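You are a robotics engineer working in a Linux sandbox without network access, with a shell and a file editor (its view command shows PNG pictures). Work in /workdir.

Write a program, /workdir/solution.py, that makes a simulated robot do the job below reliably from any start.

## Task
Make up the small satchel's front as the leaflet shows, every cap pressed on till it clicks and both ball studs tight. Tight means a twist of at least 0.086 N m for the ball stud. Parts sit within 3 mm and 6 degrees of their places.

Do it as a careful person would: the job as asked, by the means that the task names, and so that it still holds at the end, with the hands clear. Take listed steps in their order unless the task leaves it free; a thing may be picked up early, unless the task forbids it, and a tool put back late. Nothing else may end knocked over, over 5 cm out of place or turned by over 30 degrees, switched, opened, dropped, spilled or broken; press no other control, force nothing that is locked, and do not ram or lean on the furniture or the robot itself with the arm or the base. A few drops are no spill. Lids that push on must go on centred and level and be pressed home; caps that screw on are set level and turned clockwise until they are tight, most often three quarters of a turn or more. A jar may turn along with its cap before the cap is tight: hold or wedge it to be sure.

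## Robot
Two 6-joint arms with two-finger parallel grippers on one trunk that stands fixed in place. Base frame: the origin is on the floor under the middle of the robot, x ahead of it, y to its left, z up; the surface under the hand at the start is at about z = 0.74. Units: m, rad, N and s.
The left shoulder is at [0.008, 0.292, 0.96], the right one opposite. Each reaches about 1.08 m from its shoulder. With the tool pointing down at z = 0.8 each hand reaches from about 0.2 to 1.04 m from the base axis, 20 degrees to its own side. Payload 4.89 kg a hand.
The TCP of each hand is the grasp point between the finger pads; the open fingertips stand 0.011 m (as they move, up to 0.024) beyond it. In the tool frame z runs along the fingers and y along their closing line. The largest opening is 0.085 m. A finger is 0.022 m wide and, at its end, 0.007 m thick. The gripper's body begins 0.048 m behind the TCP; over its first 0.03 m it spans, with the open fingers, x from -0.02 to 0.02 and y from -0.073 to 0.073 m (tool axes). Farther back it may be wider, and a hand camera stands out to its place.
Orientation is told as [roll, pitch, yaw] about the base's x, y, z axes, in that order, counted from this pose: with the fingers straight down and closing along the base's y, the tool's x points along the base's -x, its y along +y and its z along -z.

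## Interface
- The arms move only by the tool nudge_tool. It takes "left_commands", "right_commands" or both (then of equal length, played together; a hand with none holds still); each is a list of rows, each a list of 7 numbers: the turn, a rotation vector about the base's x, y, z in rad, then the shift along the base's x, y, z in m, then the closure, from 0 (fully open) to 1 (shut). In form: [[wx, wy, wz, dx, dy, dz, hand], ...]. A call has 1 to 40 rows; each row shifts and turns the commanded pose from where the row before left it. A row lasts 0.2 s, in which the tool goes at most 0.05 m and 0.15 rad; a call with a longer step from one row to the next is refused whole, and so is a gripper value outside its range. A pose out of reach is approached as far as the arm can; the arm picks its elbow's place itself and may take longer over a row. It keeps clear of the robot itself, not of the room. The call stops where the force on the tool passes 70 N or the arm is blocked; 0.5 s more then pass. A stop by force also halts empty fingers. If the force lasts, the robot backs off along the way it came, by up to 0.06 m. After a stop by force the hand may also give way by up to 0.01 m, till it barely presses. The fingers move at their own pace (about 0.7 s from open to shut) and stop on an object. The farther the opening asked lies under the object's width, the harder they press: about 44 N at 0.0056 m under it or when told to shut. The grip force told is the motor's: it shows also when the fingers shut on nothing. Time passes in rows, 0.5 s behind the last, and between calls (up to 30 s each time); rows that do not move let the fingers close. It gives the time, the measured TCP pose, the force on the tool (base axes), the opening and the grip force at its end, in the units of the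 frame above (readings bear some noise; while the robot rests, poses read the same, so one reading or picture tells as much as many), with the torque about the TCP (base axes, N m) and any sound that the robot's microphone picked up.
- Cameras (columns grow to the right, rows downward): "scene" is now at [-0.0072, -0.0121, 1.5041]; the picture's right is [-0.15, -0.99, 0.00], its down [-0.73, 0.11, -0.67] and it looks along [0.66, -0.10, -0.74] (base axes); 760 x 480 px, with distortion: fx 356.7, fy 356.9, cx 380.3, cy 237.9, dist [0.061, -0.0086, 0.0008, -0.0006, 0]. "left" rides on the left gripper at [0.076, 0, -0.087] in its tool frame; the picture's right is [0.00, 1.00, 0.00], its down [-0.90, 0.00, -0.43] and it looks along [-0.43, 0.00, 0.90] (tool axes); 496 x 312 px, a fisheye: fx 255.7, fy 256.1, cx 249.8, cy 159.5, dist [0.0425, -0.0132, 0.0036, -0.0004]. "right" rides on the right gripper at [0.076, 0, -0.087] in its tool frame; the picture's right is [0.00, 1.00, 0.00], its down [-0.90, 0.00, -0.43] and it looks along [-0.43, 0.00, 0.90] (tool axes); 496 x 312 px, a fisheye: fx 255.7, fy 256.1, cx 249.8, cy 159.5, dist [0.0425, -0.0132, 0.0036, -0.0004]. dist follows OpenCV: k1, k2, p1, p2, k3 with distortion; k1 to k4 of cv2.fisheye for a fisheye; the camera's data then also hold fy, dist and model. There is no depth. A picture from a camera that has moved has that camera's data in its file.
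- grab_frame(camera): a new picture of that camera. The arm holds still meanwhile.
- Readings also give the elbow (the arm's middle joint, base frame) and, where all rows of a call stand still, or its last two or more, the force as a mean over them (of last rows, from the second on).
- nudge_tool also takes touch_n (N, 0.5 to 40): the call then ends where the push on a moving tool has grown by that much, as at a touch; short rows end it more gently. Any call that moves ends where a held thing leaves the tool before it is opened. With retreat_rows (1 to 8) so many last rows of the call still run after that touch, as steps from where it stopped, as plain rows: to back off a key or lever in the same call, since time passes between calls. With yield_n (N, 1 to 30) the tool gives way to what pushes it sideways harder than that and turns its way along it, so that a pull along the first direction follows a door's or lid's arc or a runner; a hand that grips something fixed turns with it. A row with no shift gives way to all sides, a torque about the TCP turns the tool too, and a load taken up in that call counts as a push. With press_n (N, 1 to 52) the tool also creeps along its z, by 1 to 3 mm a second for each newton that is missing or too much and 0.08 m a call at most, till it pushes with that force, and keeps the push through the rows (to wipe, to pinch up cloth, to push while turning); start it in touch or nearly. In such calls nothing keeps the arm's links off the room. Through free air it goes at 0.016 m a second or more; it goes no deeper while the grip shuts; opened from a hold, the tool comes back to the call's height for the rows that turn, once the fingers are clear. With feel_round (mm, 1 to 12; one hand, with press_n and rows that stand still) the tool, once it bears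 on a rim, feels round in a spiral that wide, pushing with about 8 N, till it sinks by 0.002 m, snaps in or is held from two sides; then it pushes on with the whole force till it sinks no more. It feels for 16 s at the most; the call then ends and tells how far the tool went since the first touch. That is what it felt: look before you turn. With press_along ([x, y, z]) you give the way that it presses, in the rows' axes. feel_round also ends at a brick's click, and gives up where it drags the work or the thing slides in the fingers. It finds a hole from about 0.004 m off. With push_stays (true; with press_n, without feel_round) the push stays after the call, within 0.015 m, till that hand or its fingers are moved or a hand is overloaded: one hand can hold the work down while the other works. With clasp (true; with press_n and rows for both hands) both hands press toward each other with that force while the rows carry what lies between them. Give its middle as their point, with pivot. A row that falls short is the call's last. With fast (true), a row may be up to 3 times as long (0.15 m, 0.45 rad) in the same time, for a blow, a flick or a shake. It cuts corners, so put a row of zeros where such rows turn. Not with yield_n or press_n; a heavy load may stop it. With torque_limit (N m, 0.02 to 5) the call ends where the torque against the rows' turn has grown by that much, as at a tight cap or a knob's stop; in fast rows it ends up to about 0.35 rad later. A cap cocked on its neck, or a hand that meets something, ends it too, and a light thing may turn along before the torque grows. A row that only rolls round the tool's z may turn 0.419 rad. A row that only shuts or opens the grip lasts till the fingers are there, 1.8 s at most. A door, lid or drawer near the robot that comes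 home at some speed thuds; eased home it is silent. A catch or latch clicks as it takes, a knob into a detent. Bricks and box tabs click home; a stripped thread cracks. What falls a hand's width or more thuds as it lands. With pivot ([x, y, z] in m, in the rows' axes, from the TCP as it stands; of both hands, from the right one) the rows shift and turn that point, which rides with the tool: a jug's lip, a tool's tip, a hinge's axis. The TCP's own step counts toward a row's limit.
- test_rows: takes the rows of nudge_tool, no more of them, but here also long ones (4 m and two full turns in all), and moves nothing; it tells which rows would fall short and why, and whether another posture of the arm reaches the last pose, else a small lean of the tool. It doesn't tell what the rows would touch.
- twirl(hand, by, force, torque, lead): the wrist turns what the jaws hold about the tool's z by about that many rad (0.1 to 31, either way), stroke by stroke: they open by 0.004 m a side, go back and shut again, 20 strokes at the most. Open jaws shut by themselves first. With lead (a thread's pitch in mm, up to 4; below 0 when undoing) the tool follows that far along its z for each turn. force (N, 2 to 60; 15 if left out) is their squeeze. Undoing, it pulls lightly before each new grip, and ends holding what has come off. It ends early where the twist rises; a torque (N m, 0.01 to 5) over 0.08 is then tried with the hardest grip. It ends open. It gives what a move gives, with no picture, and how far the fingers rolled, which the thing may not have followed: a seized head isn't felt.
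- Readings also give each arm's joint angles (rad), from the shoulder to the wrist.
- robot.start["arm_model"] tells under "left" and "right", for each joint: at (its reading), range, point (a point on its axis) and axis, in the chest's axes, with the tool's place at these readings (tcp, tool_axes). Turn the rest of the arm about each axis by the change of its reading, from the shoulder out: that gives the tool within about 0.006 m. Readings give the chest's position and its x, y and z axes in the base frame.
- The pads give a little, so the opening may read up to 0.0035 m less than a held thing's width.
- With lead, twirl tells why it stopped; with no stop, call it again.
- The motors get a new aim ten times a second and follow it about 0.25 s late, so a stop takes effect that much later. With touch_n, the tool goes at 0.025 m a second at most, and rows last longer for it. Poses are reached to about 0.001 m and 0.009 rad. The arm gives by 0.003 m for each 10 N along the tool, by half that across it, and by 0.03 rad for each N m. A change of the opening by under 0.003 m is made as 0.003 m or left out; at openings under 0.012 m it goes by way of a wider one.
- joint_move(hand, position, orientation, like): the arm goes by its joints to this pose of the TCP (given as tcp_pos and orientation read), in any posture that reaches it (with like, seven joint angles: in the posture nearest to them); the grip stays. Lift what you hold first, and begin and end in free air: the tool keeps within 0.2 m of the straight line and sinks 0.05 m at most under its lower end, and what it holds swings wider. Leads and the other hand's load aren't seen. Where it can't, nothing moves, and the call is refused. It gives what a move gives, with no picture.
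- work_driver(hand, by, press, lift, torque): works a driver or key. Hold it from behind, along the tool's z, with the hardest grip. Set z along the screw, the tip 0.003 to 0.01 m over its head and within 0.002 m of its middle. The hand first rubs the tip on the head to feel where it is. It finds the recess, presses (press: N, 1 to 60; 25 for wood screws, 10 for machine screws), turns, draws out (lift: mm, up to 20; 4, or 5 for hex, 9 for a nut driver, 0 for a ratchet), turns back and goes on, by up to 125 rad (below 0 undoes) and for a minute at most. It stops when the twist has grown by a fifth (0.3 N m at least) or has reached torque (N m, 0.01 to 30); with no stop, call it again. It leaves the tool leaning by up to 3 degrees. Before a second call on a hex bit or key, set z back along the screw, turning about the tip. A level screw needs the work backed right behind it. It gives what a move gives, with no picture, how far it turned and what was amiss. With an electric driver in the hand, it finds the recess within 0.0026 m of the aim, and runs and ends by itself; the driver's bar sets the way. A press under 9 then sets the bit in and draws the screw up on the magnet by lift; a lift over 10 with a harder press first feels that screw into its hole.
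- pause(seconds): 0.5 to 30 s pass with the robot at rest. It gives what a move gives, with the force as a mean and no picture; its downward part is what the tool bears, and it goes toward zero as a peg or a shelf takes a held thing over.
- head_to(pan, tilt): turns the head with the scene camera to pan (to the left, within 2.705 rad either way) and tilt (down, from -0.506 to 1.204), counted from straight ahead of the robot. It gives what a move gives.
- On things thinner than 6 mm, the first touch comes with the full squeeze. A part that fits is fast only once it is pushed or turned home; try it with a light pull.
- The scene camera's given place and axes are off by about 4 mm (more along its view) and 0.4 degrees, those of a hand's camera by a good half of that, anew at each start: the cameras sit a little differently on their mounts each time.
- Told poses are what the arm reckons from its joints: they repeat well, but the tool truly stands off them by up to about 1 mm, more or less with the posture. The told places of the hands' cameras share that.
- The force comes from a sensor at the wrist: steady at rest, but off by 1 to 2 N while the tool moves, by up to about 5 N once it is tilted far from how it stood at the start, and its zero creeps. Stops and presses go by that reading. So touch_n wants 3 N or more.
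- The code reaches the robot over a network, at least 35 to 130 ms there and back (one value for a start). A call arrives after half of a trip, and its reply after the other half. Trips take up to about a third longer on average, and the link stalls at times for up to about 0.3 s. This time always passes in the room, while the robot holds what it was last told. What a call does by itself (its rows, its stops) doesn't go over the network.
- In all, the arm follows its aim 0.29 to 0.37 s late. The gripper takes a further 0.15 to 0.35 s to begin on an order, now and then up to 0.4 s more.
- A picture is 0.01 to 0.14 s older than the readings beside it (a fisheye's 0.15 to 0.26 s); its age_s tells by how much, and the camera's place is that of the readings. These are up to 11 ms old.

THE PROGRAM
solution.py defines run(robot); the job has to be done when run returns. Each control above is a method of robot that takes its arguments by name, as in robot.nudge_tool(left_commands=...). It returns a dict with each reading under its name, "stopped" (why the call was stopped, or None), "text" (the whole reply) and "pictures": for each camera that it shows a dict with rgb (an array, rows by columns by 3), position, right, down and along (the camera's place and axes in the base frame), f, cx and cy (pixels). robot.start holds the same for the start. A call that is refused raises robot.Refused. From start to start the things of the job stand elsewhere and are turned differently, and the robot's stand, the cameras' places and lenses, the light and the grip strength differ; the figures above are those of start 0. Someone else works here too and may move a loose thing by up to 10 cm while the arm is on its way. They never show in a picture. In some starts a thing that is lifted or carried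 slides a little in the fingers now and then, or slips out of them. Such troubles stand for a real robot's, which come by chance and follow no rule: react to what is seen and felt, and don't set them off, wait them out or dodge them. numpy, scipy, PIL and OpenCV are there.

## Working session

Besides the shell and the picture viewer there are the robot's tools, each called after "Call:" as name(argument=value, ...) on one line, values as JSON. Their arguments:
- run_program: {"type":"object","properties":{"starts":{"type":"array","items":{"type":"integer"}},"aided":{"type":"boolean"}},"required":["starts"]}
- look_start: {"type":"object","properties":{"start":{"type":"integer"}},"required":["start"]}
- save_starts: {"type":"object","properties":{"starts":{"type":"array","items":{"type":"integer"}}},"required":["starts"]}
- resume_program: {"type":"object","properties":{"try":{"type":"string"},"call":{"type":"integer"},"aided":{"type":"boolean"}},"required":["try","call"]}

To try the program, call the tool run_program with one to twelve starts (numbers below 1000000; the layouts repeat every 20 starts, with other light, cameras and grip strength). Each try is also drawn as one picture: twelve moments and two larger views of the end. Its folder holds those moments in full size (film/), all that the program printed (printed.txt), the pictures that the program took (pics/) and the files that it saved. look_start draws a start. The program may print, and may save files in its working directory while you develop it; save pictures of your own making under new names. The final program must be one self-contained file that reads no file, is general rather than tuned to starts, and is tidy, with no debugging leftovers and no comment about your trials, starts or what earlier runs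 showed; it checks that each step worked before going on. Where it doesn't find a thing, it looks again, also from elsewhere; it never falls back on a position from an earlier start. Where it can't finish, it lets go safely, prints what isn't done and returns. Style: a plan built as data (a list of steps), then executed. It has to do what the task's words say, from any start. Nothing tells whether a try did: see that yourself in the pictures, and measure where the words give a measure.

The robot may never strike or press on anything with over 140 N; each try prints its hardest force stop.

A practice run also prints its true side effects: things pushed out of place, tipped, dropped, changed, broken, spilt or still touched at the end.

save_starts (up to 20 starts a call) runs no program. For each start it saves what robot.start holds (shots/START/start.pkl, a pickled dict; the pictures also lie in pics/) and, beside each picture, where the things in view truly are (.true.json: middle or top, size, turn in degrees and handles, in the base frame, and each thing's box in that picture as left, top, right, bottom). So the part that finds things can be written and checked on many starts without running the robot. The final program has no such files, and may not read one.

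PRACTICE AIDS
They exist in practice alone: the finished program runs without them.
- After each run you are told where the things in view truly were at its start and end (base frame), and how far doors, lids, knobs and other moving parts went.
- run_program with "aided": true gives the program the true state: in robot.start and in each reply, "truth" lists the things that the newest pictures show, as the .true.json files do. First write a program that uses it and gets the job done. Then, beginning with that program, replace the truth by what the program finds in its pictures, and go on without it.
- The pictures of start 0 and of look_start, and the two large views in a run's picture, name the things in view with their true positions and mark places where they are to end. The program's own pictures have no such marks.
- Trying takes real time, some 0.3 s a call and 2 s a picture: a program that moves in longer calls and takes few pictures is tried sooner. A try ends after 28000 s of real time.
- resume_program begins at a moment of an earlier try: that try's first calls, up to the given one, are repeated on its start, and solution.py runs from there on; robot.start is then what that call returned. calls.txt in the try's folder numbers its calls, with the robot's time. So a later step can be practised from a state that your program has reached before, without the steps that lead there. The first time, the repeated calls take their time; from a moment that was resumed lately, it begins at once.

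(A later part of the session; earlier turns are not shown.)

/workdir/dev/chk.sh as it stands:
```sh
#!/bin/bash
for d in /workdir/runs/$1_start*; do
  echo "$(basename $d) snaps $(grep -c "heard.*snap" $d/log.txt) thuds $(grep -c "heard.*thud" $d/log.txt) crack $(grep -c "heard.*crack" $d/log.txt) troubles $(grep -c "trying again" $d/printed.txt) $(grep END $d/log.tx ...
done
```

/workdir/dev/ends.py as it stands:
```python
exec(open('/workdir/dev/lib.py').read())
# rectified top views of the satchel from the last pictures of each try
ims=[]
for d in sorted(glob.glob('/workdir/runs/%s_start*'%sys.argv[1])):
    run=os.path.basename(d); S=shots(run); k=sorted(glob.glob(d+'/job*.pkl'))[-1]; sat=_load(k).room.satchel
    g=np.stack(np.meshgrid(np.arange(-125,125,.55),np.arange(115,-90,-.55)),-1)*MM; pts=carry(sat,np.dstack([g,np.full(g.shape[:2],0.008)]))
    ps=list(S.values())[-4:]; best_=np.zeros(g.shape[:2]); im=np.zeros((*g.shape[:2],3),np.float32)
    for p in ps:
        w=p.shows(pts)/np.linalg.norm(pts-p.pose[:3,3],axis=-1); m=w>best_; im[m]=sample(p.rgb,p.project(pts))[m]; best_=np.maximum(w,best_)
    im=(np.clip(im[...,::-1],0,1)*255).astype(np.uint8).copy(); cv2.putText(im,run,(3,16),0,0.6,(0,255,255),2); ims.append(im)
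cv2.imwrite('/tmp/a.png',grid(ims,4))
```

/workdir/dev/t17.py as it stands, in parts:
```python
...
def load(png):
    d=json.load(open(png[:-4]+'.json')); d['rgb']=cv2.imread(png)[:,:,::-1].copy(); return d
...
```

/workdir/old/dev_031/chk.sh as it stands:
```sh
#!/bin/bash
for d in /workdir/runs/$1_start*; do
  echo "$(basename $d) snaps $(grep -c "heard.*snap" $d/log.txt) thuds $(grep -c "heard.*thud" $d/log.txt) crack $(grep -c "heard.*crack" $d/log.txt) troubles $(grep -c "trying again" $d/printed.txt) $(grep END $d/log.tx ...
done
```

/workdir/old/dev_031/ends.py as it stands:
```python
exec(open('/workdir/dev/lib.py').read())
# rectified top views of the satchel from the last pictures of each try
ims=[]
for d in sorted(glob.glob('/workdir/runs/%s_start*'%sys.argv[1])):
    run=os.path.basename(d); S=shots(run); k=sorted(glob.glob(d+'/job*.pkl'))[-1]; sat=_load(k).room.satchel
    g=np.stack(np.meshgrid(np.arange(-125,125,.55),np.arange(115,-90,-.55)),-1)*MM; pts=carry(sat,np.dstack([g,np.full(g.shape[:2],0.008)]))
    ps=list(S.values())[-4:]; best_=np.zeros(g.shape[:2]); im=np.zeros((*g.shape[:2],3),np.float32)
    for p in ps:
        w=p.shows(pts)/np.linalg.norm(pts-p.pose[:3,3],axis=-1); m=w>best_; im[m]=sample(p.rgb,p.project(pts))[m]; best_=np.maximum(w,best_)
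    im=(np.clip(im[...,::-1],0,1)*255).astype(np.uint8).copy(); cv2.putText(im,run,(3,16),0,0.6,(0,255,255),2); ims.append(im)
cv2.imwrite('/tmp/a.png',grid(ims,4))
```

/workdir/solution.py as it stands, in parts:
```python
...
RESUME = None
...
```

```bash
cd /workdir; export OMP_NUM_THREADS=1 OPENBLAS_NUM_THREADS=1; cp old/solution_clean_033.py solution.py; dev/chk.sh 034; python3 dev/ends.py 034; grep -h "> twirl" runs/034_start9[45]/log.txt | cut -c1-330 | head -12
```

```text
034_start300 snaps 9 thuds 0 crack 0 troubles 1  cpu 140 real 2913 | - - - T slip0.15 - - - T T 
034_start301 snaps 9 thuds 0 crack 0 troubles 1  cpu 142 real 2482 | - - - T T - - - T T 
034_start302 snaps 9 thuds 0 crack 0 troubles 1  cpu 108 real 2378 | - - - T T - - - T T 
034_start305 snaps 9 thuds 0 crack 0 troubles 0  cpu 115 real 2561 | - - - T T - - - T T 
034_start311 snaps 9 thuds 0 crack 0 troubles 1  cpu 140 real 2518 | - - - T T - - - T T 
034_start313 snaps 9 thuds 0 crack 0 troubles 0  cpu 121 real 2407 | - - - T T - - - T T 
034_start94 snaps 9 thuds 0 crack 0 troubles 1  cpu 90 real 2212 | - - - T T - - - T T 
034_start95 snaps 9 thuds 0 crack 0 troubles 0  cpu 97 real 2359 | - - - T T - - - T T 
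034_start96 snaps 9 thuds 0 crack 0 troubles 0  cpu 127 real 2334 | - - - T T - - - T T 
034_start97 snaps 9 thuds 0 crack 0 troubles 2  cpu 125 real 2433 | - - - T T - - - T T 
034_start98 snaps 9 thuds 0 crack 0 troubles 1  cpu 110 real 2577 | - - - T T - - - T T 
034_start99 snaps 9 thuds 0 crack 0 troubles 0  cpu 109 real 2555 | - - - T T - - - T T 
[ 408  756.7 p84]      > twirl []  {'fingers rolled': 12.008, 'strokes': 5}
[ 415  812.5 p84]      > twirl []  {'fingers rolled': 12.008, 'strokes': 5}
[ 422  868.4 p84]      > twirl []  {'fingers rolled': 12.008, 'strokes': 5}
[ 425  888.0 p84]      > twirl [] the twist at the wrist rose to the torque asked for {'fingers rolled': 0.122, 'strokes': 2}
[ 429  905.7 p84]      > twirl [] the twist at the wrist rose to the torque asked for {'fingers rolled': 0.0, 'strokes': 2}
[ 449  982.7 p87]      > twirl []  {'fingers rolled': 12.008, 'strokes': 5}
[ 454 1036.9 p87]      > twirl []  {'fingers rolled': 12.008, 'strokes': 5}
[ 457 1086.6 p87]      > twirl []  {'fingers rolled': 12.008, 'strokes': 5}
[ 464 1113.5 p87]      > twirl [] the twist at the wrist rose to the torque asked for {'fingers rolled': 0.436, 'strokes': 2}
[ 467 1130.1 p87]      > twirl [] the twist at the wrist rose to the torque asked for {'fingers rolled': 0.0, 'strokes': 2}
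[ 372  710.7 p85]      > twirl []  {'fingers rolled': 12.008, 'strokes': 5}
[ 378  764.0 p85]      > twirl []  {'fingers rolled': 12.008, 'strokes': 5}
```

View /tmp/a.png

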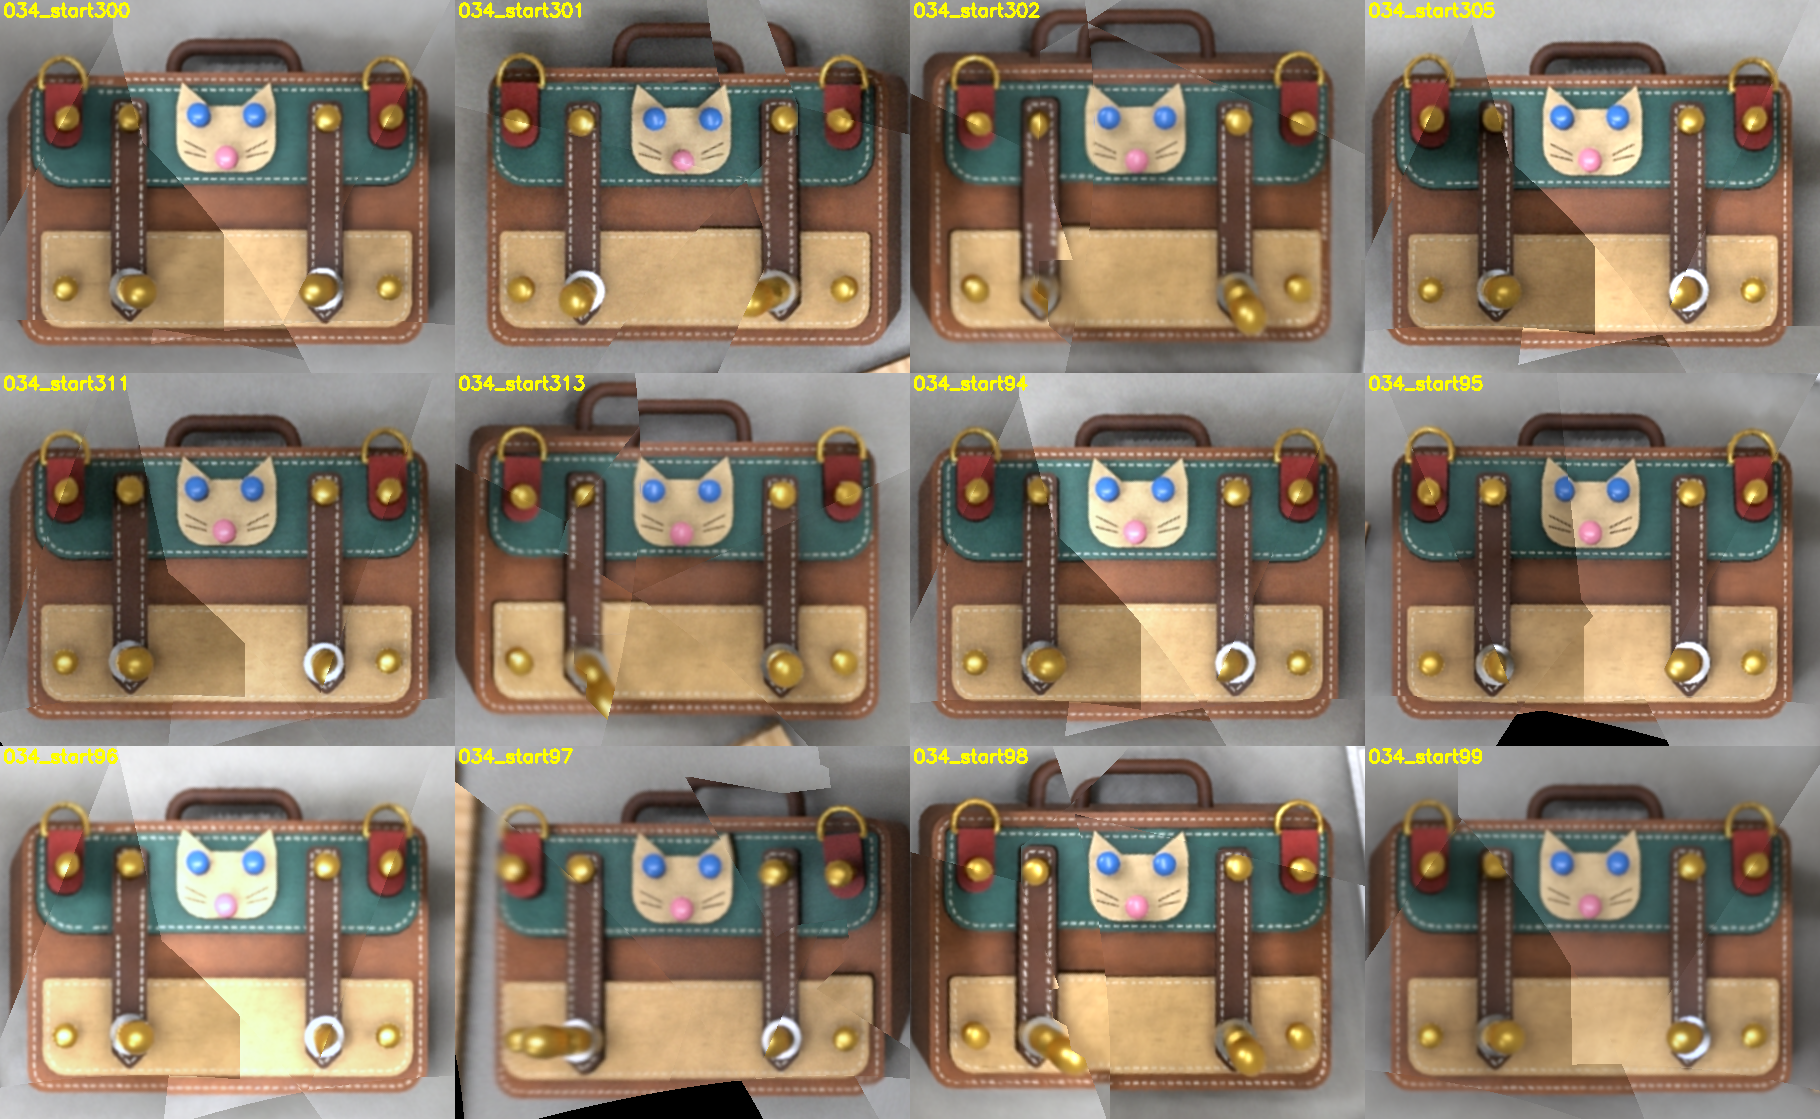

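```bash
cd /workdir; cmp solution.py runs/033_start85/solution.py && echo same; grep -c "pickle\|RESUME" solution.py
```

```text
same
0
```

Call:
run_program(starts=[314,315,316,317,318,319,320,321,323,327,329,330])

```text
start 314: the program ran to its end; ended at 1145 s after 468 calls; force stops 0; side effects: none; picture: runs/035_start314/film.png
truly, at the start (base frame, m): small satchel middle [0.633, -0.155, 0.77], turned -92.0 degrees; pocket panel middle [0.52, 0.113, 0.759], turned -88.0 degrees; flap panel middle [0.61, 0.115, 0.759], turned -88.0 degrees; cat badge middle [0.712, 0.118, 0.759], turned -88.0 degrees; closing strap middle [0.577, -0.356, 0.759], turned -106.0 degrees; ring tab middle [0.712, 0.196, 0.759], turned -88.0 degrees; silver concho middle [0.592, -0.461, 0.757], turned -106.0 degrees; closing strap middle [0.564, -0.403, 0.759], turned -106.0 degrees; ring tab middle [0.717, 0.04, 0.759], turned -88.0 degrees; silver concho middle [0.58, -0.504, 0.757], turned -106.0 degrees; ball stud middle [0.635, -0.473, 0.768], turned -106.0 degrees; ball stud middle [0.623, -0.516, 0.768], turned -106.0 degrees; rivet cap middle [0.462, -0.424, 0.758], turned -106.0 degrees; rivet cap middle [0.45, -0.467, 0.758], turned -106.0 degrees; rivet cap middle [0.438, -0.511, 0.758], turned -106.0 degrees; rivet cap middle [0.506, -0.436, 0.758], turned -106.0 degrees
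truly, at the end (base frame, m): small satchel middle [0.632, -0.155, 0.77], turned -92.0 degrees; pocket panel middle [0.575, -0.153, 0.784], turned -92.0 degrees; flap panel middle [0.656, -0.155, 0.784], turned -92.0 degrees; cat badge middle [0.659, -0.155, 0.788], turned -92.0 degrees; closing strap middle [0.615, -0.102, 0.788], turned -92.0 degrees; ring tab middle [0.673, -0.244, 0.788], turned -91.0 degrees; silver concho middle [0.572, -0.1, 0.792], turned -137.0 degrees; closing strap middle [0.611, -0.208, 0.788], turned -91.0 degrees; ring tab middle [0.677, -0.067, 0.788], turned -92.0 degrees; silver concho middle [0.57, -0.207, 0.792], turned -53.0 degrees; ball stud middle [0.572, -0.1, 0.807], turned -130.0 degrees; ball stud middle [0.569, -0.208, 0.807], turned -130.0 degrees; rivet cap middle [0.665, -0.067, 0.794], turned -109.0 degrees; rivet cap middle [0.573, -0.065, 0.79], turned -112.0 degrees; duster middle [0.436, 0.417, 0.761], its own corners [[0.388, 0.513, 0.741], [0.42, 0.413, 0.741], [0.553, 0.357, 0.758], [0.373, 0.426, 0.741]], 22% lying open; rivet board middle [0.555, -0.445, 0.749], turned -106.0 degrees
a part slipped from the right hand; trying again

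start 315: the program ran to its end; ended at 1073 s after 451 calls; force stops 0; side effects: none; picture: runs/035_start315/film.png
truly, at the start (base frame, m): small satchel middle [0.758, -0.042, 0.77], turned -87.0 degrees; pocket panel middle [0.572, 0.253, 0.759], turned -103.0 degrees; flap panel middle [0.659, 0.232, 0.759], turned -103.0 degrees; cat badge middle [0.759, 0.208, 0.759], turned -103.0 degrees; closing strap middle [0.706, -0.237, 0.759], turned -88.0 degrees; ring tab middle [0.779, 0.284, 0.759], turned -103.0 degrees; silver concho middle [0.752, -0.333, 0.757], turned -88.0 degrees; closing strap middle [0.708, -0.286, 0.759], turned -88.0 degrees; ring tab middle [0.743, 0.132, 0.759], turned -103.0 degrees; silver concho middle [0.754, -0.378, 0.757], turned -88.0 degrees; ball stud middle [0.797, -0.331, 0.768], turned -88.0 degrees; ball stud middle [0.799, -0.376, 0.768], turned -88.0 degrees; rivet cap middle [0.618, -0.338, 0.758], turned -88.0 degrees; rivet cap middle [0.619, -0.383, 0.758], turned -88.0 degrees; rivet cap middle [0.621, -0.427, 0.758], turned -88.0 degrees; rivet cap middle [0.662, -0.336, 0.758], turned -88.0 degrees
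truly, at the end (base frame, m): small satchel middle [0.758, -0.042, 0.77], turned -88.0 degrees; pocket panel middle [0.702, -0.044, 0.784], turned -88.0 degrees; flap panel middle [0.782, -0.04, 0.784], turned -88.0 degrees; cat badge middle [0.786, -0.04, 0.788], turned -88.0 degrees; closing strap middle [0.737, 0.012, 0.788], turned -88.0 degrees; ring tab middle [0.804, -0.129, 0.788], turned -87.0 degrees; silver concho middle [0.699, -0.098, 0.792], turned -86.0 degrees; closing strap middle [0.741, -0.096, 0.788], turned -88.0 degrees; ring tab middle [0.798, 0.049, 0.788], turned -88.0 degrees; silver concho middle [0.695, 0.009, 0.792], turned 170.0 degrees; ball stud middle [0.695, 0.01, 0.807], turned -110.0 degrees; ball stud middle [0.699, -0.098, 0.807], turned -104.0 degrees; rivet cap middle [0.694, 0.045, 0.79], turned -85.0 degrees; rivet cap middle [0.791, -0.095, 0.794], turned -86.0 degrees; rivet cap middle [0.792, -0.13, 0.794], turned -161.0 degrees; rivet cap middle [0.7, -0.133, 0.79], turned -86.0 degrees

start 316: the program ran to its end; ended at 1276 s after 512 calls; force stops 0; side effects: none; picture: runs/035_start316/film.png
truly, at the start (base frame, m): small satchel middle [0.737, -0.153, 0.77], turned -94.0 degrees; pocket panel middle [0.643, 0.105, 0.759], turned -79.0 degrees; flap panel middle [0.731, 0.122, 0.759], turned -79.0 degrees; cat badge middle [0.832, 0.143, 0.759], turned -79.0 degrees; closing strap middle [0.714, -0.366, 0.759], turned -82.0 degrees; ring tab middle [0.819, 0.22, 0.759], turned -79.0 degrees; silver concho middle [0.771, -0.456, 0.757], turned -82.0 degrees; closing strap middle [0.721, -0.414, 0.759], turned -82.0 degrees; ring tab middle [0.85, 0.067, 0.759], turned -79.0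 degrees; silver concho middle [0.777, -0.5, 0.757], turned -82.0 degrees; ball stud middle [0.815, -0.449, 0.768], turned -82.0 degrees; ball stud middle [0.798, -0.491, 0.756], turned -134.0 degrees; rivet cap middle [0.637, -0.474, 0.758], turned -82.0 degrees; rivet cap middle [0.643, -0.519, 0.758], turned -82.0 degrees; rivet cap middle [0.649, -0.563, 0.758], turned -82.0 degrees; rivet cap middle [0.681, -0.468, 0.758], turned -82.0 degrees
truly, at the end (base frame, m): small satchel middle [0.735, -0.152, 0.77], turned -94.0 degrees; pocket panel middle [0.679, -0.149, 0.784], turned -94.0 degrees; flap panel middle [0.759, -0.154, 0.784], turned -94.0 degrees; cat badge middle [0.763, -0.155, 0.788], turned -94.0 degrees; closing strap middle [0.714, -0.204, 0.788], turned -94.0 degrees; ring tab middle [0.772, -0.243, 0.788], turned -94.0 degrees; closing strap middle [0.721, -0.097, 0.788], turned -94.0 degrees; ring tab middle [0.783, -0.067, 0.788], turned -96.0 degrees; ball stud middle [0.678, -0.094, 0.807], turned -98.0 degrees; ball stud middle [0.671, -0.202, 0.807], turned -180.0 degrees; rivet cap middle [0.68, -0.059, 0.79], turned -86.0 degrees; eye cap middle [0.767, -0.169, 0.794], turned -129.0 degrees; eye cap middle [0.769, -0.139, 0.794], turned -83.0 degrees; nose cap middle [0.745, -0.153, 0.794], turned -26.0 degrees; duster middle [0.586, 0.417, 0.761], its own corners [[0.538, 0.513, 0.741], [0.57, 0.413, 0.741], [0.703, 0.357, 0.758], [0.523, 0.427, 0.741]], 22% lying open; horsehair brush middle [0.423, 0.658, 0.757], turned -95.0 degrees
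a part slipped from the left hand; trying again

start 317: the program ran to its end; ended at 1230 s after 518 calls; force stops 0; side effects: none; picture: runs/035_start317/film.png
truly, at the start (base frame, m): small satchel middle [0.806, -0.052, 0.77], turned -88.0 degrees; pocket panel middle [0.687, 0.237, 0.759], turned -93.0 degrees; flap panel middle [0.777, 0.231, 0.759], turned -93.0 degrees; cat badge middle [0.879, 0.226, 0.759], turned -93.0 degrees; closing strap middle [0.697, -0.25, 0.759], turned -96.0 degrees; ring tab middle [0.886, 0.303, 0.759], turned -93.0 degrees; silver concho middle [0.73, -0.351, 0.757], turned -96.0 degrees; closing strap middle [0.692, -0.299, 0.759], turned -96.0 degrees; ring tab middle [0.877, 0.148, 0.759], turned -93.0 degrees; silver concho middle [0.726, -0.396, 0.757], turned -96.0 degrees; ball stud middle [0.798, -0.36, 0.756], turned -36.0 degrees; ball stud middle [0.784, -0.42, 0.756], turned 32.0 degrees; rivet cap middle [0.596, -0.338, 0.758], turned -96.0 degrees; rivet cap middle [0.592, -0.383, 0.758], turned -96.0 degrees; rivet cap middle [0.587, -0.427, 0.758], turned -96.0 degrees; rivet cap middle [0.641, -0.342, 0.758], turned -96.0 degrees
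truly, at the end (base frame, m): small satchel middle [0.806, -0.05, 0.77], turned -89.0 degrees; pocket panel middle [0.749, -0.052, 0.784], turned -89.0 degrees; flap panel middle [0.83, -0.051, 0.784], turned -89.0 degrees; cat badge middle [0.832, -0.051, 0.788], turned -89.0 degrees; closing strap middle [0.789, -0.105, 0.788], turned -89.0 degrees; ring tab middle [0.847, 0.038, 0.788], turned -90.0 degrees; silver concho middle [0.742, 0.002, 0.792], turned -139.0 degrees; closing strap middle [0.785, 0.002, 0.788], turned -89.0 degrees; ring tab middle [0.85, -0.138, 0.788], turned -88.0 degrees; silver concho middle [0.745, -0.106, 0.792], turned -34.0 degrees; ball stud middle [0.746, -0.106, 0.807], turned -177.0 degrees; ball stud middle [0.743, 0.002, 0.807], turned 99.0 degrees; rivet cap middle [0.838, -0.104, 0.794], turned -94.0 degrees; rivet cap middle [0.742, 0.037, 0.79], turned -97.0 degrees; rivet cap middle [0.834, 0.039, 0.794], turned -36.0 degrees; rivet cap middle [0.835, 0.004, 0.794], turned -115.0 degrees
the rivet cap is not in the fingers as it was; trying again

start 318: the program ran to its end; ended at 1186 s after 474 calls; force stops 0; side effects: none; picture: runs/035_start318/film.png
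truly, at the start (base frame, m): small satchel middle [0.605, -0.14, 0.77], turned -10.0 degrees; pocket panel middle [0.489, 0.122, 0.759], turned -92.0 degrees; flap panel middle [0.579, 0.119, 0.759], turned -92.0 degrees; cat badge middle [0.682, 0.116, 0.759], turned -92.0 degrees; closing strap middle [0.65, -0.355, 0.759], turned -78.0 degrees; ring tab middle [0.686, 0.194, 0.759], turned -92.0 degrees; silver concho middle [0.712, -0.441, 0.757], turned -78.0 degrees; closing strap middle [0.66, -0.403, 0.759], turned -78.0 degrees; ring tab middle [0.682, 0.038, 0.759], turned -92.0 degrees; silver concho middle [0.721, -0.485, 0.757], turned -78.0 degrees; ball stud middle [0.756, -0.432, 0.768], turned -78.0 degrees; ball stud middle [0.765, -0.476, 0.768], turned -78.0 degrees; rivet cap middle [0.579, -0.468, 0.758], turned -78.0 degrees; rivet cap middle [0.588, -0.512, 0.758], turned -78.0 degrees; rivet cap middle [0.597, -0.556, 0.758], turned -78.0 degrees; rivet cap middle [0.623, -0.459, 0.758], turned -78.0 degrees
truly, at the end (base frame, m): small satchel middle [0.605, -0.141, 0.77], turned -10.0 degrees; pocket panel middle [0.595, -0.197, 0.784], turned -11.0 degrees; flap panel middle [0.61, -0.117, 0.784], turned -10.0 degrees; cat badge middle [0.61, -0.114, 0.788], turned -11.0 degrees; closing strap middle [0.655, -0.17, 0.788], turned -11.0 degrees; ring tab middle [0.526, -0.082, 0.788], turned -11.0 degrees; silver concho middle [0.541, -0.192, 0.792], turned -45.0 degrees; closing strap middle [0.548, -0.15, 0.788], turned -10.0 degrees; ring tab middle [0.7, -0.114, 0.788], turned -10.0 degrees; silver concho middle [0.647, -0.212, 0.792], turned -72.0 degrees; ball stud middle [0.647, -0.211, 0.807], turned -101.0 degrees;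 ball stud middle [0.54, -0.191, 0.807], turned -97.0 degrees; rivet cap middle [0.557, -0.101, 0.794], turned -73.0 degrees; rivet cap middle [0.523, -0.094, 0.794], turned -44.0 degrees; rivet cap middle [0.506, -0.185, 0.79], turned -74.0 degrees; rivet cap middle [0.663, -0.12, 0.794], turned -71.0 degrees
a part slipped from the right hand; trying again

start 319: the program ran to its end; ended at 1199 s after 530 calls; force stops 0; side effects: none; picture: runs/035_start319/film.png
truly, at the start (base frame, m): small satchel middle [0.758, -0.047, 0.77], turned -83.0 degrees; pocket panel middle [0.633, 0.231, 0.759], turned -82.0 degrees; flap panel middle [0.722, 0.244, 0.759], turned -82.0 degrees; cat badge middle [0.823, 0.258, 0.759], turned -82.0 degrees; closing strap middle [0.787, -0.223, 0.759], turned -86.0 degrees; ring tab middle [0.814, 0.336, 0.759], turned -82.0 degrees; silver concho middle [0.836, -0.317, 0.757], turned -86.0 degrees; closing strap middle [0.79, -0.272, 0.759], turned -86.0 degrees; ring tab middle [0.837, 0.182, 0.759], turned -82.0 degrees; silver concho middle [0.839, -0.362, 0.757], turned -86.0 degrees; ball stud middle [0.881, -0.314, 0.768], turned -86.0 degrees; ball stud middle [0.89, -0.341, 0.756], turned 104.0 degrees; rivet cap middle [0.701, -0.326, 0.758], turned -86.0 degrees; rivet cap middle [0.704, -0.371, 0.758], turned -86.0 degrees; rivet cap middle [0.707, -0.416, 0.758], turned -86.0 degrees; rivet cap middle [0.746, -0.323, 0.758], turned -86.0 degrees
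truly, at the end (base frame, m): small satchel middle [0.759, -0.047, 0.77], turned -83.0 degrees; pocket panel middle [0.703, -0.053, 0.784], turned -83.0 degrees; flap panel middle [0.783, -0.044, 0.784], turned -83.0 degrees; cat badge middle [0.785, -0.044, 0.788], turned -83.0 degrees; closing strap middle [0.748, -0.103, 0.788], turned -83.0 degrees; ring tab middle [0.812, -0.129, 0.788], turned -83.0 degrees; silver concho middle [0.706, -0.108, 0.792], turned -138.0 degrees; closing strap middle [0.735, 0.005, 0.788], turned -82.0 degrees; ring tab middle [0.791, 0.047, 0.788], turned -83.0 degrees; silver concho middle [0.691, -0.001, 0.792], turned -93.0 degrees; ball stud middle [0.691, -0.001, 0.807], turned -15.0 degrees; ball stud middle [0.705, -0.108, 0.807], turned 1.0 degrees; rivet cap middle [0.783, 0.011, 0.794], turned -79.0 degrees; rivet cap middle [0.709, -0.143, 0.79], turned -78.0 degrees; rivet cap middle [0.796, -0.097, 0.794], turned -79.0 degrees; rivet cap middle [0.687, 0.034, 0.79], turned -79.0 degrees
the nose cap is not in the fingers as it was; trying again
the rivet cap is not in the fingers as it was; trying again

start 320: the program ran to its end; ended at 1129 s after 498 calls; force stops 0; side effects: none; picture: runs/035_start320/film.png
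truly, at the start (base frame, m): small satchel middle [0.715, -0.137, 0.77], turned -87.0 degrees; pocket panel middle [0.569, 0.182, 0.759], turned -104.0 degrees; flap panel middle [0.656, 0.16, 0.759], turned -104.0 degrees; cat badge middle [0.756, 0.134, 0.759], turned -104.0 degrees; closing strap middle [0.632, -0.363, 0.759], turned -73.0 degrees; ring tab middle [0.777, 0.209, 0.759], turned -104.0 degrees; silver concho middle [0.703, -0.442, 0.757], turned -73.0 degrees; closing strap middle [0.647, -0.41, 0.759], turned -73.0 degrees; ring tab middle [0.739, 0.058, 0.759], turned -104.0 degrees; silver concho middle [0.716, -0.485, 0.757], turned -73.0 degrees; ball stud middle [0.73, -0.428, 0.756], turned -52.0 degrees; ball stud middle [0.759, -0.472, 0.768], turned -73.0 degrees; rivet cap middle [0.574, -0.483, 0.758], turned -73.0 degrees; rivet cap middle [0.587, -0.526, 0.758], turned -73.0 degrees; rivet cap middle [0.601, -0.569, 0.758], turned -73.0 degrees; rivet cap middle [0.617, -0.469, 0.758], turned -73.0 degrees
truly, at the end (base frame, m): small satchel middle [0.716, -0.137, 0.77], turned -88.0 degrees; pocket panel middle [0.659, -0.139, 0.784], turned -88.0 degrees; flap panel middle [0.741, -0.136, 0.784], turned -88.0 degrees; cat badge middle [0.742, -0.136, 0.788], turned -88.0 degrees; closing strap middle [0.699, -0.191, 0.788], turned -88.0 degrees; ring tab middle [0.761, -0.225, 0.788], turned -88.0 degrees; silver concho middle [0.657, -0.193, 0.792], turned -145.0 degrees; closing strap middle [0.695, -0.084, 0.788], turned -88.0 degrees; ring tab middle [0.755, -0.047, 0.788], turned -90.0 degrees; silver concho middle [0.653, -0.085, 0.792], turned -40.0 degrees; ball stud middle [0.657, -0.194, 0.807], turned 180.0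 degrees; ball stud middle [0.653, -0.086, 0.807], turned -89.0 degrees; rivet cap middle [0.651, -0.051, 0.79], turned -66.0 degrees; duster middle [0.536, 0.417, 0.761], its own corners [[0.488, 0.513, 0.741], [0.52, 0.413, 0.741], [0.653, 0.357, 0.758], [0.473, 0.427, 0.741]], 22% lying open; horsehair brush middle [0.373, 0.658, 0.757], turned -95.0 degrees; rivet board middle [0.663, -0.45, 0.749], turned -73.0 degrees

start 321: the program ran to its end; ended at 1142 s after 472 calls; force stops 0; side effects: none; picture: runs/035_start321/film.png
truly, at the start (base frame, m): small satchel middle [0.658, -0.05, 0.77], turned 168.0 degrees; pocket panel middle [0.575, 0.201, 0.759], turned -81.0 degrees; flap panel middle [0.664, 0.215, 0.759], turned -81.0 degrees; cat badge middle [0.765, 0.231, 0.759], turned -81.0 degrees; closing strap middle [0.683, -0.261, 0.759], turned -70.0 degrees; ring tab middle [0.756, 0.308, 0.759], turned -81.0 degrees; silver concho middle [0.757, -0.337, 0.757], turned -70.0 degrees; closing strap middle [0.7, -0.307, 0.759], turned -70.0 degrees; ring tab middle [0.78, 0.154, 0.759], turned -81.0 degrees; silver concho middle [0.772, -0.379, 0.757], turned -70.0 degrees; ball stud middle [0.809, -0.303, 0.756], turned -3.0 degrees; ball stud middle [0.826, -0.379, 0.756], turned -4.0 degrees; rivet cap middle [0.63, -0.384, 0.758], turned -70.0 degrees; rivet cap middle [0.646, -0.426, 0.758], turned -70.0 degrees; rivet cap middle [0.661, -0.468, 0.758], turned -70.0 degrees; rivet cap middle [0.672, -0.368, 0.758], turned -70.0 degrees
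truly, at the end (base frame, m): small satchel middle [0.659, -0.049, 0.77], turned 168.0 degrees; pocket panel middle [0.671, 0.006, 0.784], turned 168.0 degrees; flap panel middle [0.655, -0.073, 0.784], turned 168.0 degrees; cat badge middle [0.653, -0.077, 0.788], turned 168.0 degrees; closing strap middle [0.61, -0.022, 0.788], turned 168.0 degrees; ring tab middle [0.564, -0.074, 0.788], turned 168.0 degrees; silver concho middle [0.618, 0.021, 0.792], turned -65.0 degrees; closing strap middle [0.715, -0.043, 0.788], turned 169.0 degrees; ring tab middle [0.737, -0.11, 0.788], turned 169.0 degrees; ball stud middle [0.724, 0.0, 0.807], turned 83.0 degrees; ball stud middle [0.618, 0.021, 0.807], turned 82.0 degrees; rivet cap middle [0.758, -0.007, 0.79], turned -65.0 degrees; rivet cap middle [0.6, -0.069, 0.794], turned -6.0 degrees; rivet cap middle [0.565, -0.062, 0.794], turned -142.0 degrees; rivet cap middle [0.584, 0.028, 0.79], turned -65.0 degrees; rivet cap middle [0.705, -0.09, 0.794], turned -35.0 degrees

start 323: the program ran to its end; ended at 1256 s after 524 calls; force stops 0; side effects: none; picture: runs/035_start323/film.png
truly, at the start (base frame, m): small satchel middle [0.681, -0.038, 0.77], turned -88.0 degrees; pocket panel middle [0.528, 0.26, 0.759], turned -102.0 degrees; flap panel middle [0.616, 0.241, 0.759], turned -102.0 degrees; cat badge middle [0.716, 0.22, 0.759], turned -102.0 degrees; closing strap middle [0.62, -0.253, 0.759], turned -115.0 degrees; ring tab middle [0.734, 0.296, 0.759], turned -102.0 degrees; silver concho middle [0.619, -0.359, 0.757], turned -115.0 degrees; closing strap middle [0.599, -0.297, 0.759], turned -115.0 degrees; ring tab middle [0.702, 0.143, 0.759], turned -102.0 degrees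; silver concho middle [0.6, -0.4, 0.757], turned -115.0 degrees; ball stud middle [0.659, -0.378, 0.768], turned -115.0 degrees; ball stud middle [0.641, -0.419, 0.768], turned -115.0 degrees; rivet cap middle [0.496, -0.303, 0.758], turned -115.0 degrees; rivet cap middle [0.477, -0.343, 0.758], turned -115.0 degrees; rivet cap middle [0.458, -0.384, 0.758], turned -115.0 degrees; rivet cap middle [0.537, -0.321, 0.758], turned -115.0 degrees
truly, at the end (base frame, m): small satchel middle [0.682, -0.037, 0.77], turned -87.0 degrees; pocket panel middle [0.625, -0.041, 0.784], turned -88.0 degrees; flap panel middle [0.706, -0.036, 0.784], turned -87.0 degrees; cat badge middle [0.708, -0.037, 0.788], turned -87.0 degrees; closing strap middle [0.666, -0.092, 0.788], turned -87.0 degrees; ring tab middle [0.729, -0.125, 0.788], turned -87.0 degrees; silver concho middle [0.618, 0.014, 0.792], turned -127.0 degrees; closing strap middle [0.662, 0.016, 0.788], turned -88.0 degrees; ring tab middle [0.721, 0.054, 0.788], turned -88.0 degrees; silver concho middle [0.623, -0.094, 0.792], turned -154.0 degrees; ball stud middle [0.618, 0.014, 0.807], turned -116.0 degrees; ball stud middle [0.623, -0.094, 0.807], turned -77.0 degrees; rivet cap middle [0.617, 0.049, 0.79], turned -110.0 degrees; rivet cap middle [0.625, -0.129, 0.79], turned -111.0 degrees; rivet cap middle [0.709, 0.053, 0.794], turned -110.0 degrees; rivet cap middle [0.71, 0.018, 0.794], turned -111.0 degrees
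a part slipped from the right hand; trying again
a part slipped from the left hand; trying again

start 327: the program ran to its end; ended at 1639 s after 730 calls; force stops 0; side effects: none; picture: runs/035_start327/film.png
truly, at the start (base frame, m): small satchel middle [0.72, -0.034, 0.77], turned -90.0 degrees; pocket panel middle [0.549, 0.247, 0.759], turned -99.0 degrees; flap panel middle [0.638, 0.232, 0.759], turned -99.0 degrees; cat badge middle [0.739, 0.216, 0.759], turned -99.0 degrees; closing strap middle [0.714, -0.258, 0.759], turned -92.0 degrees; ring tab middle [0.754, 0.292, 0.759], turned -99.0 degrees; silver concho middle [0.755, -0.356, 0.757], turned -92.0 degrees; closing strap middle [0.713, -0.307, 0.759], turned -92.0 degrees; ring tab middle [0.729, 0.138, 0.759], turned -99.0 degrees; silver concho middle [0.753, -0.401, 0.757], turned -92.0 degrees; ball stud middle [0.811, -0.347, 0.756], turned 83.0 degrees; ball stud middle [0.798, -0.402, 0.768], turned -92.0 degrees; rivet cap middle [0.62, -0.352, 0.758], turned -92.0 degrees; rivet cap middle [0.619, -0.397, 0.758], turned -92.0 degrees; rivet cap middle [0.617, -0.442, 0.758], turned -92.0 degrees; rivet cap middle [0.665, -0.353, 0.758], turned -92.0 degrees
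truly, at the end (base frame, m): small satchel middle [0.719, -0.034, 0.77], turned -90.0 degrees; pocket panel middle [0.663, -0.035, 0.784], turned -90.0 degrees; flap panel middle [0.745, -0.035, 0.784], turned -90.0 degrees; cat badge middle [0.747, -0.035, 0.788], turned -90.0 degrees; closing strap middle [0.701, -0.088, 0.788], turned -90.0 degrees; ring tab middle [0.762, -0.123, 0.788], turned -89.0 degrees; silver concho middle [0.658, 0.02, 0.792], turned -47.0 degrees; closing strap middle [0.701, 0.019, 0.788], turned -90.0 degrees; ring tab middle [0.763, 0.054, 0.788], turned -90.0 degrees; silver concho middle [0.657, -0.088, 0.792], turned -68.0 degrees; ball stud middle [0.658, -0.088, 0.807], turned 28.0 degrees; ball stud middle [0.658, 0.02, 0.807], turned -139.0 degrees; rivet cap middle [0.658, -0.123, 0.79], turned -92.0 degrees; rivet cap middle [0.75, 0.02, 0.794], turned -23.0 degrees; rivet cap middle [0.658, 0.055, 0.791], turned -112.0 degrees; rivet cap middle [0.75, -0.123, 0.794], turned 13.0 degrees
the rivet cap is not in the fingers as it was; trying again
a part slipped from the left hand; trying again
the fingers did not get round the ring tab; trying again
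the fingers did not get round the ring tab; trying again
the fingers did not get round the ring tab; trying again
the fingers did not get round the ring tab; trying again
the fingers did not get round the ring tab; trying again
the fingers did not get round the ring tab; trying again
the fingers did not get round the ring tab; trying again

start 329: the program ran to its end; ended at 1307 s after 517 calls; force stops 0; side effects: none; picture: runs/035_start329/film.png
truly, at the start (base frame, m): small satchel middle [0.673, -0.038, 0.77], turned -93.0 degrees; pocket panel middle [0.557, 0.26, 0.759], turned -97.0 degrees; flap panel middle [0.646, 0.248, 0.759], turned -97.0 degrees; cat badge middle [0.747, 0.236, 0.759], turned -97.0 degrees; closing strap middle [0.743, -0.254, 0.759], turned -90.0 degrees; ring tab middle [0.76, 0.313, 0.759], turned -97.0 degrees; silver concho middle [0.786, -0.351, 0.757], turned -90.0 degrees; closing strap middle [0.743, -0.303, 0.759], turned -90.0 degrees; ring tab middle [0.74, 0.158, 0.759], turned -97.0 degrees; silver concho middle [0.786, -0.396, 0.757], turned -90.0 degrees; ball stud middle [0.815, -0.335, 0.756], turned 117.0 degrees; ball stud middle [0.831, -0.397, 0.768], turned -90.0 degrees; rivet cap middle [0.651, -0.35, 0.758], turned -90.0 degrees; rivet cap middle [0.651, -0.395, 0.758], turned -90.0 degrees; rivet cap middle [0.65, -0.44, 0.758], turned -90.0 degrees; rivet cap middle [0.696, -0.351, 0.758], turned -90.0 degrees
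truly, at the end (base frame, m): small satchel middle [0.675, -0.038, 0.77], turned -93.0 degrees; pocket panel middle [0.619, -0.035, 0.784], turned -94.0 degrees; flap panel middle [0.7, -0.039, 0.784], turned -94.0 degrees; cat badge middle [0.702, -0.041, 0.788], turned -93.0 degrees; closing strap middle [0.66, 0.017, 0.788], turned -93.0 degrees; ring tab middle [0.713, -0.129, 0.788], turned -93.0 degrees; silver concho middle [0.617, 0.018, 0.792], turned -79.0 degrees; closing strap middle [0.653, -0.092, 0.788], turned -94.0 degrees; ring tab middle [0.724, 0.047, 0.788], turned -94.0 degrees; silver concho middle [0.611, -0.089, 0.792], turned -48.0 degrees; ball stud middle [0.611, -0.089, 0.807], turned -175.0 degrees; ball stud middle [0.617, 0.019, 0.807], turned -156.0 degrees; rivet cap middle [0.703, -0.094, 0.794], turned -94.0 degrees; rivet cap middle [0.619, 0.054, 0.79], turned -124.0 degrees; rivet cap middle [0.711, 0.049, 0.794], turned -141.0 degrees; rivet cap middle [0.709, 0.014, 0.794], turned -94.0 degrees
a part slipped from the right hand; trying again
a part slipped from the right hand; trying again

start 330: the program ran to its end; ended at 1053 s after 469 calls; force stops 0; side effects: none; picture: runs/035_start330/film.png
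truly, at the start (base frame, m): small satchel middle [0.653, -0.038, 0.77], turned -91.0 degrees; pocket panel middle [0.558, 0.238, 0.759], turned -83.0 degrees; flap panel middle [0.648, 0.248, 0.759], turned -83.0 degrees; cat badge middle [0.749, 0.26, 0.759], turned -83.0 degrees; closing strap middle [0.717, -0.22, 0.759], turned -103.0 degrees; ring tab middle [0.743, 0.338, 0.759], turned -83.0 degrees; silver concho middle [0.737, -0.324, 0.757], turned -103.0 degrees; closing strap middle [0.706, -0.268, 0.759], turned -103.0 degrees; ring tab middle [0.761, 0.183, 0.759], turned -83.0 degrees; silver concho middle [0.727, -0.368, 0.757], turned -103.0 degrees; ball stud middle [0.781, -0.334, 0.768], turned -103.0 degrees; ball stud middle [0.771, -0.378, 0.768], turned -103.0 degrees; rivet cap middle [0.606, -0.294, 0.758], turned -103.0 degrees; rivet cap middle [0.596, -0.337, 0.758], turned -103.0 degrees; rivet cap middle [0.585, -0.381, 0.758], turned -103.0 degrees; rivet cap middle [0.65, -0.304, 0.758], turned -103.0 degrees
truly, at the end (base frame, m): small satchel middle [0.655, -0.037, 0.77], turned -91.0 degrees; pocket panel middle [0.598, -0.036, 0.784], turned -91.0 degrees; flap panel middle [0.68, -0.039, 0.784], turned -91.0 degrees; cat badge middle [0.683, -0.038, 0.788], turned -91.0 degrees; closing strap middle [0.638, 0.017, 0.788], turned -91.0 degrees; ring tab middle [0.696, -0.127, 0.788], turned -91.0 degrees; silver concho middle [0.595, 0.018, 0.792], turned -134.0 degrees; closing strap middle [0.635, -0.091, 0.788], turned -91.0 degrees; ring tab middle [0.7, 0.05, 0.788], turned -92.0 degrees; silver concho middle [0.592, -0.09, 0.792], turned -105.0 degrees; ball stud middle [0.595, 0.018, 0.807], turned -126.0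 degrees; ball stud middle [0.592, -0.09, 0.807], turned -129.0 degrees; rivet cap middle [0.592, -0.125, 0.79], turned -107.0 degrees; rivet cap middle [0.596, 0.053, 0.79], turned -105.0 degrees; rivet cap middle [0.688, 0.051, 0.794], turned -107.0 degrees; rivet cap middle [0.687, 0.016, 0.794], turned -109.0 degrees
```

```bash
cd /workdir; export OMP_NUM_THREADS=1 OPENBLAS_NUM_THREADS=1; rm -f /tmp/b.png; python3 dev/ends2.py 035; grep -l Stopped runs/03[35]_start*/printed.txt; python3 - <<'E'
import glob,json,os
fs=sorted([f for f in glob.glob('runs/035_start327/pics/*.json')],key=lambda f:int(os.path.basename(f).split('_')[0]))
for f in fs:
    c=json.load(open(f)); p=c['position']
    if 250<int(os.path.basename(f).split('_')[0])<640: print(os.path.basename(f)[:-5],'%.2f %.2f %.3f'%tuple(p),end=' | ')
E
```

```text
251_right 0.62 0.02 0.920 | 262_right 0.62 0.02 0.925 | 265_right 0.64 -0.26 0.892 | 272_right 0.62 -0.09 0.920 | 281_right 0.62 -0.09 0.927 | 284_right 0.65 0.15 0.892 | 292_right 0.68 0.06 0.919 | 297_right 0.68 0.05 0.927 | 300_left 0.67 0.30 0.891 | 310_left 0.70 0.03 1.005 | 312_left 0.67 -0.04 1.004 | 314_left 0.70 -0.11 1.005 | 316_left 0.69 -0.03 0.958 | 318_left 0.66 0.03 0.958 | 320_left 0.69 0.10 0.959 | 323_left 0.74 -0.01 0.936 | 330_left 0.69 -0.03 1.004 | 332_left 0.66 0.04 1.004 | 334_left 0.69 0.10 1.004 | 336_left 0.69 0.10 0.958 | 338_left 0.66 0.04 0.959 | 340_left 0.69 -0.03 0.958 | 343_left 0.76 0.13 0.901 | 351_left 0.70 0.10 1.003 | 353_left 0.67 0.04 1.004 | 356_left 0.70 -0.03 1.004 | 358_left 0.69 -0.03 0.959 | 360_left 0.66 0.03 0.958 | 362_left 0.69 0.10 0.959 | 365_right 0.74 -0.02 0.937 | 373_right 0.70 -0.03 1.005 | 375_right 0.67 0.04 1.004 | 377_right 0.70 0.10 1.005 | 379_right 0.69 0.10 0.959 | 381_right 0.66 0.03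 0.958 | 383_right 0.69 -0.03 0.959 | 385_right 0.76 0.13 0.903 | 394_right 0.70 0.10 1.005 | 396_right 0.67 0.04 1.005 | 398_right 0.70 -0.03 1.005 | 400_right 0.69 -0.03 0.959 | 402_right 0.66 0.03 0.960 | 404_right 0.69 0.10 0.958 | 407_right 0.74 -0.02 0.938 | 414_right 0.70 -0.03 1.005 | 416_right 0.67 0.04 1.005 | 418_right 0.70 0.10 1.005 | 420_right 0.69 0.10 0.959 | 422_right 0.66 0.03 0.959 | 424_right 0.69 -0.03 0.959 | 427_right 0.77 0.13 0.902 | 434_right 0.70 0.10 1.005 | 436_right 0.67 0.04 1.005 | 438_right 0.70 -0.03 1.004 | 440_right 0.69 -0.03 0.959 | 442_right 0.66 0.03 0.960 | 444_right 0.69 0.10 0.959 | 448_left 0.74 -0.02 0.936 | 455_left 0.70 -0.03 1.004 | 457_left 0.67 0.04 1.004 | 459_left 0.70 0.10 1.003 | 461_left 0.71 0.10 0.957 | 463_left 0.67 0.03 0.958 | 465_left 0.71 -0.04 0.957 | 468_left 0.76 -0.02 0.934 | 475_left 0.76 -0.20 0.918 | 480_left 0.76 -0.20 0.923 | 483_right 0.58 -0.33 0.892 | 490_right 0.67 0.02 0.926 | 506_right 0.67 0.02 0.931 | 508_right 0.62 -0.33 0.892 | 515_right 0.67 -0.09 0.926 | 526_right 0.66 -0.09 0.930 | 528_right 0.66 0.05 0.968 | 530_right 0.70 0.12 0.966 | 532_right 0.62 -0.35 0.876 | 538_right 0.66 0.08 0.909 | 549_right 0.66 0.08 0.914 | 551_right 0.70 -0.06 0.967 | 553_right 0.66 -0.12 0.967 | 555_right 0.66 -0.34 0.863 | 561_right 0.65 -0.15 0.894 | 579_right 0.67 -0.12 0.932 | 581_right 0.70 -0.30 0.889 | 588_right 0.58 0.02 0.923 | 593_right 0.58 0.02 0.930 | 595_right 0.67 -0.38 0.873 | 602_right 0.57 -0.09 0.908 | 608_right 0.57 -0.09 0.913 | 610_right 0.86 -0.30 0.933 | 612_right 0.75 -0.29 0.934 | 614_right 0.68 -0.37 0.934 | 616_right 0.76 -0.28 0.921 | 618_right 0.72 -0.35 0.922 | 620_right 0.76 -0.42 0.922 | 622_right 0.75 -0.43 0.900 | 633_right 0.47 -0.13 0.919 | 636_right 0.34 -0.10 0.918 | 638_right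 0.43 -0.00 0.919 | 
```

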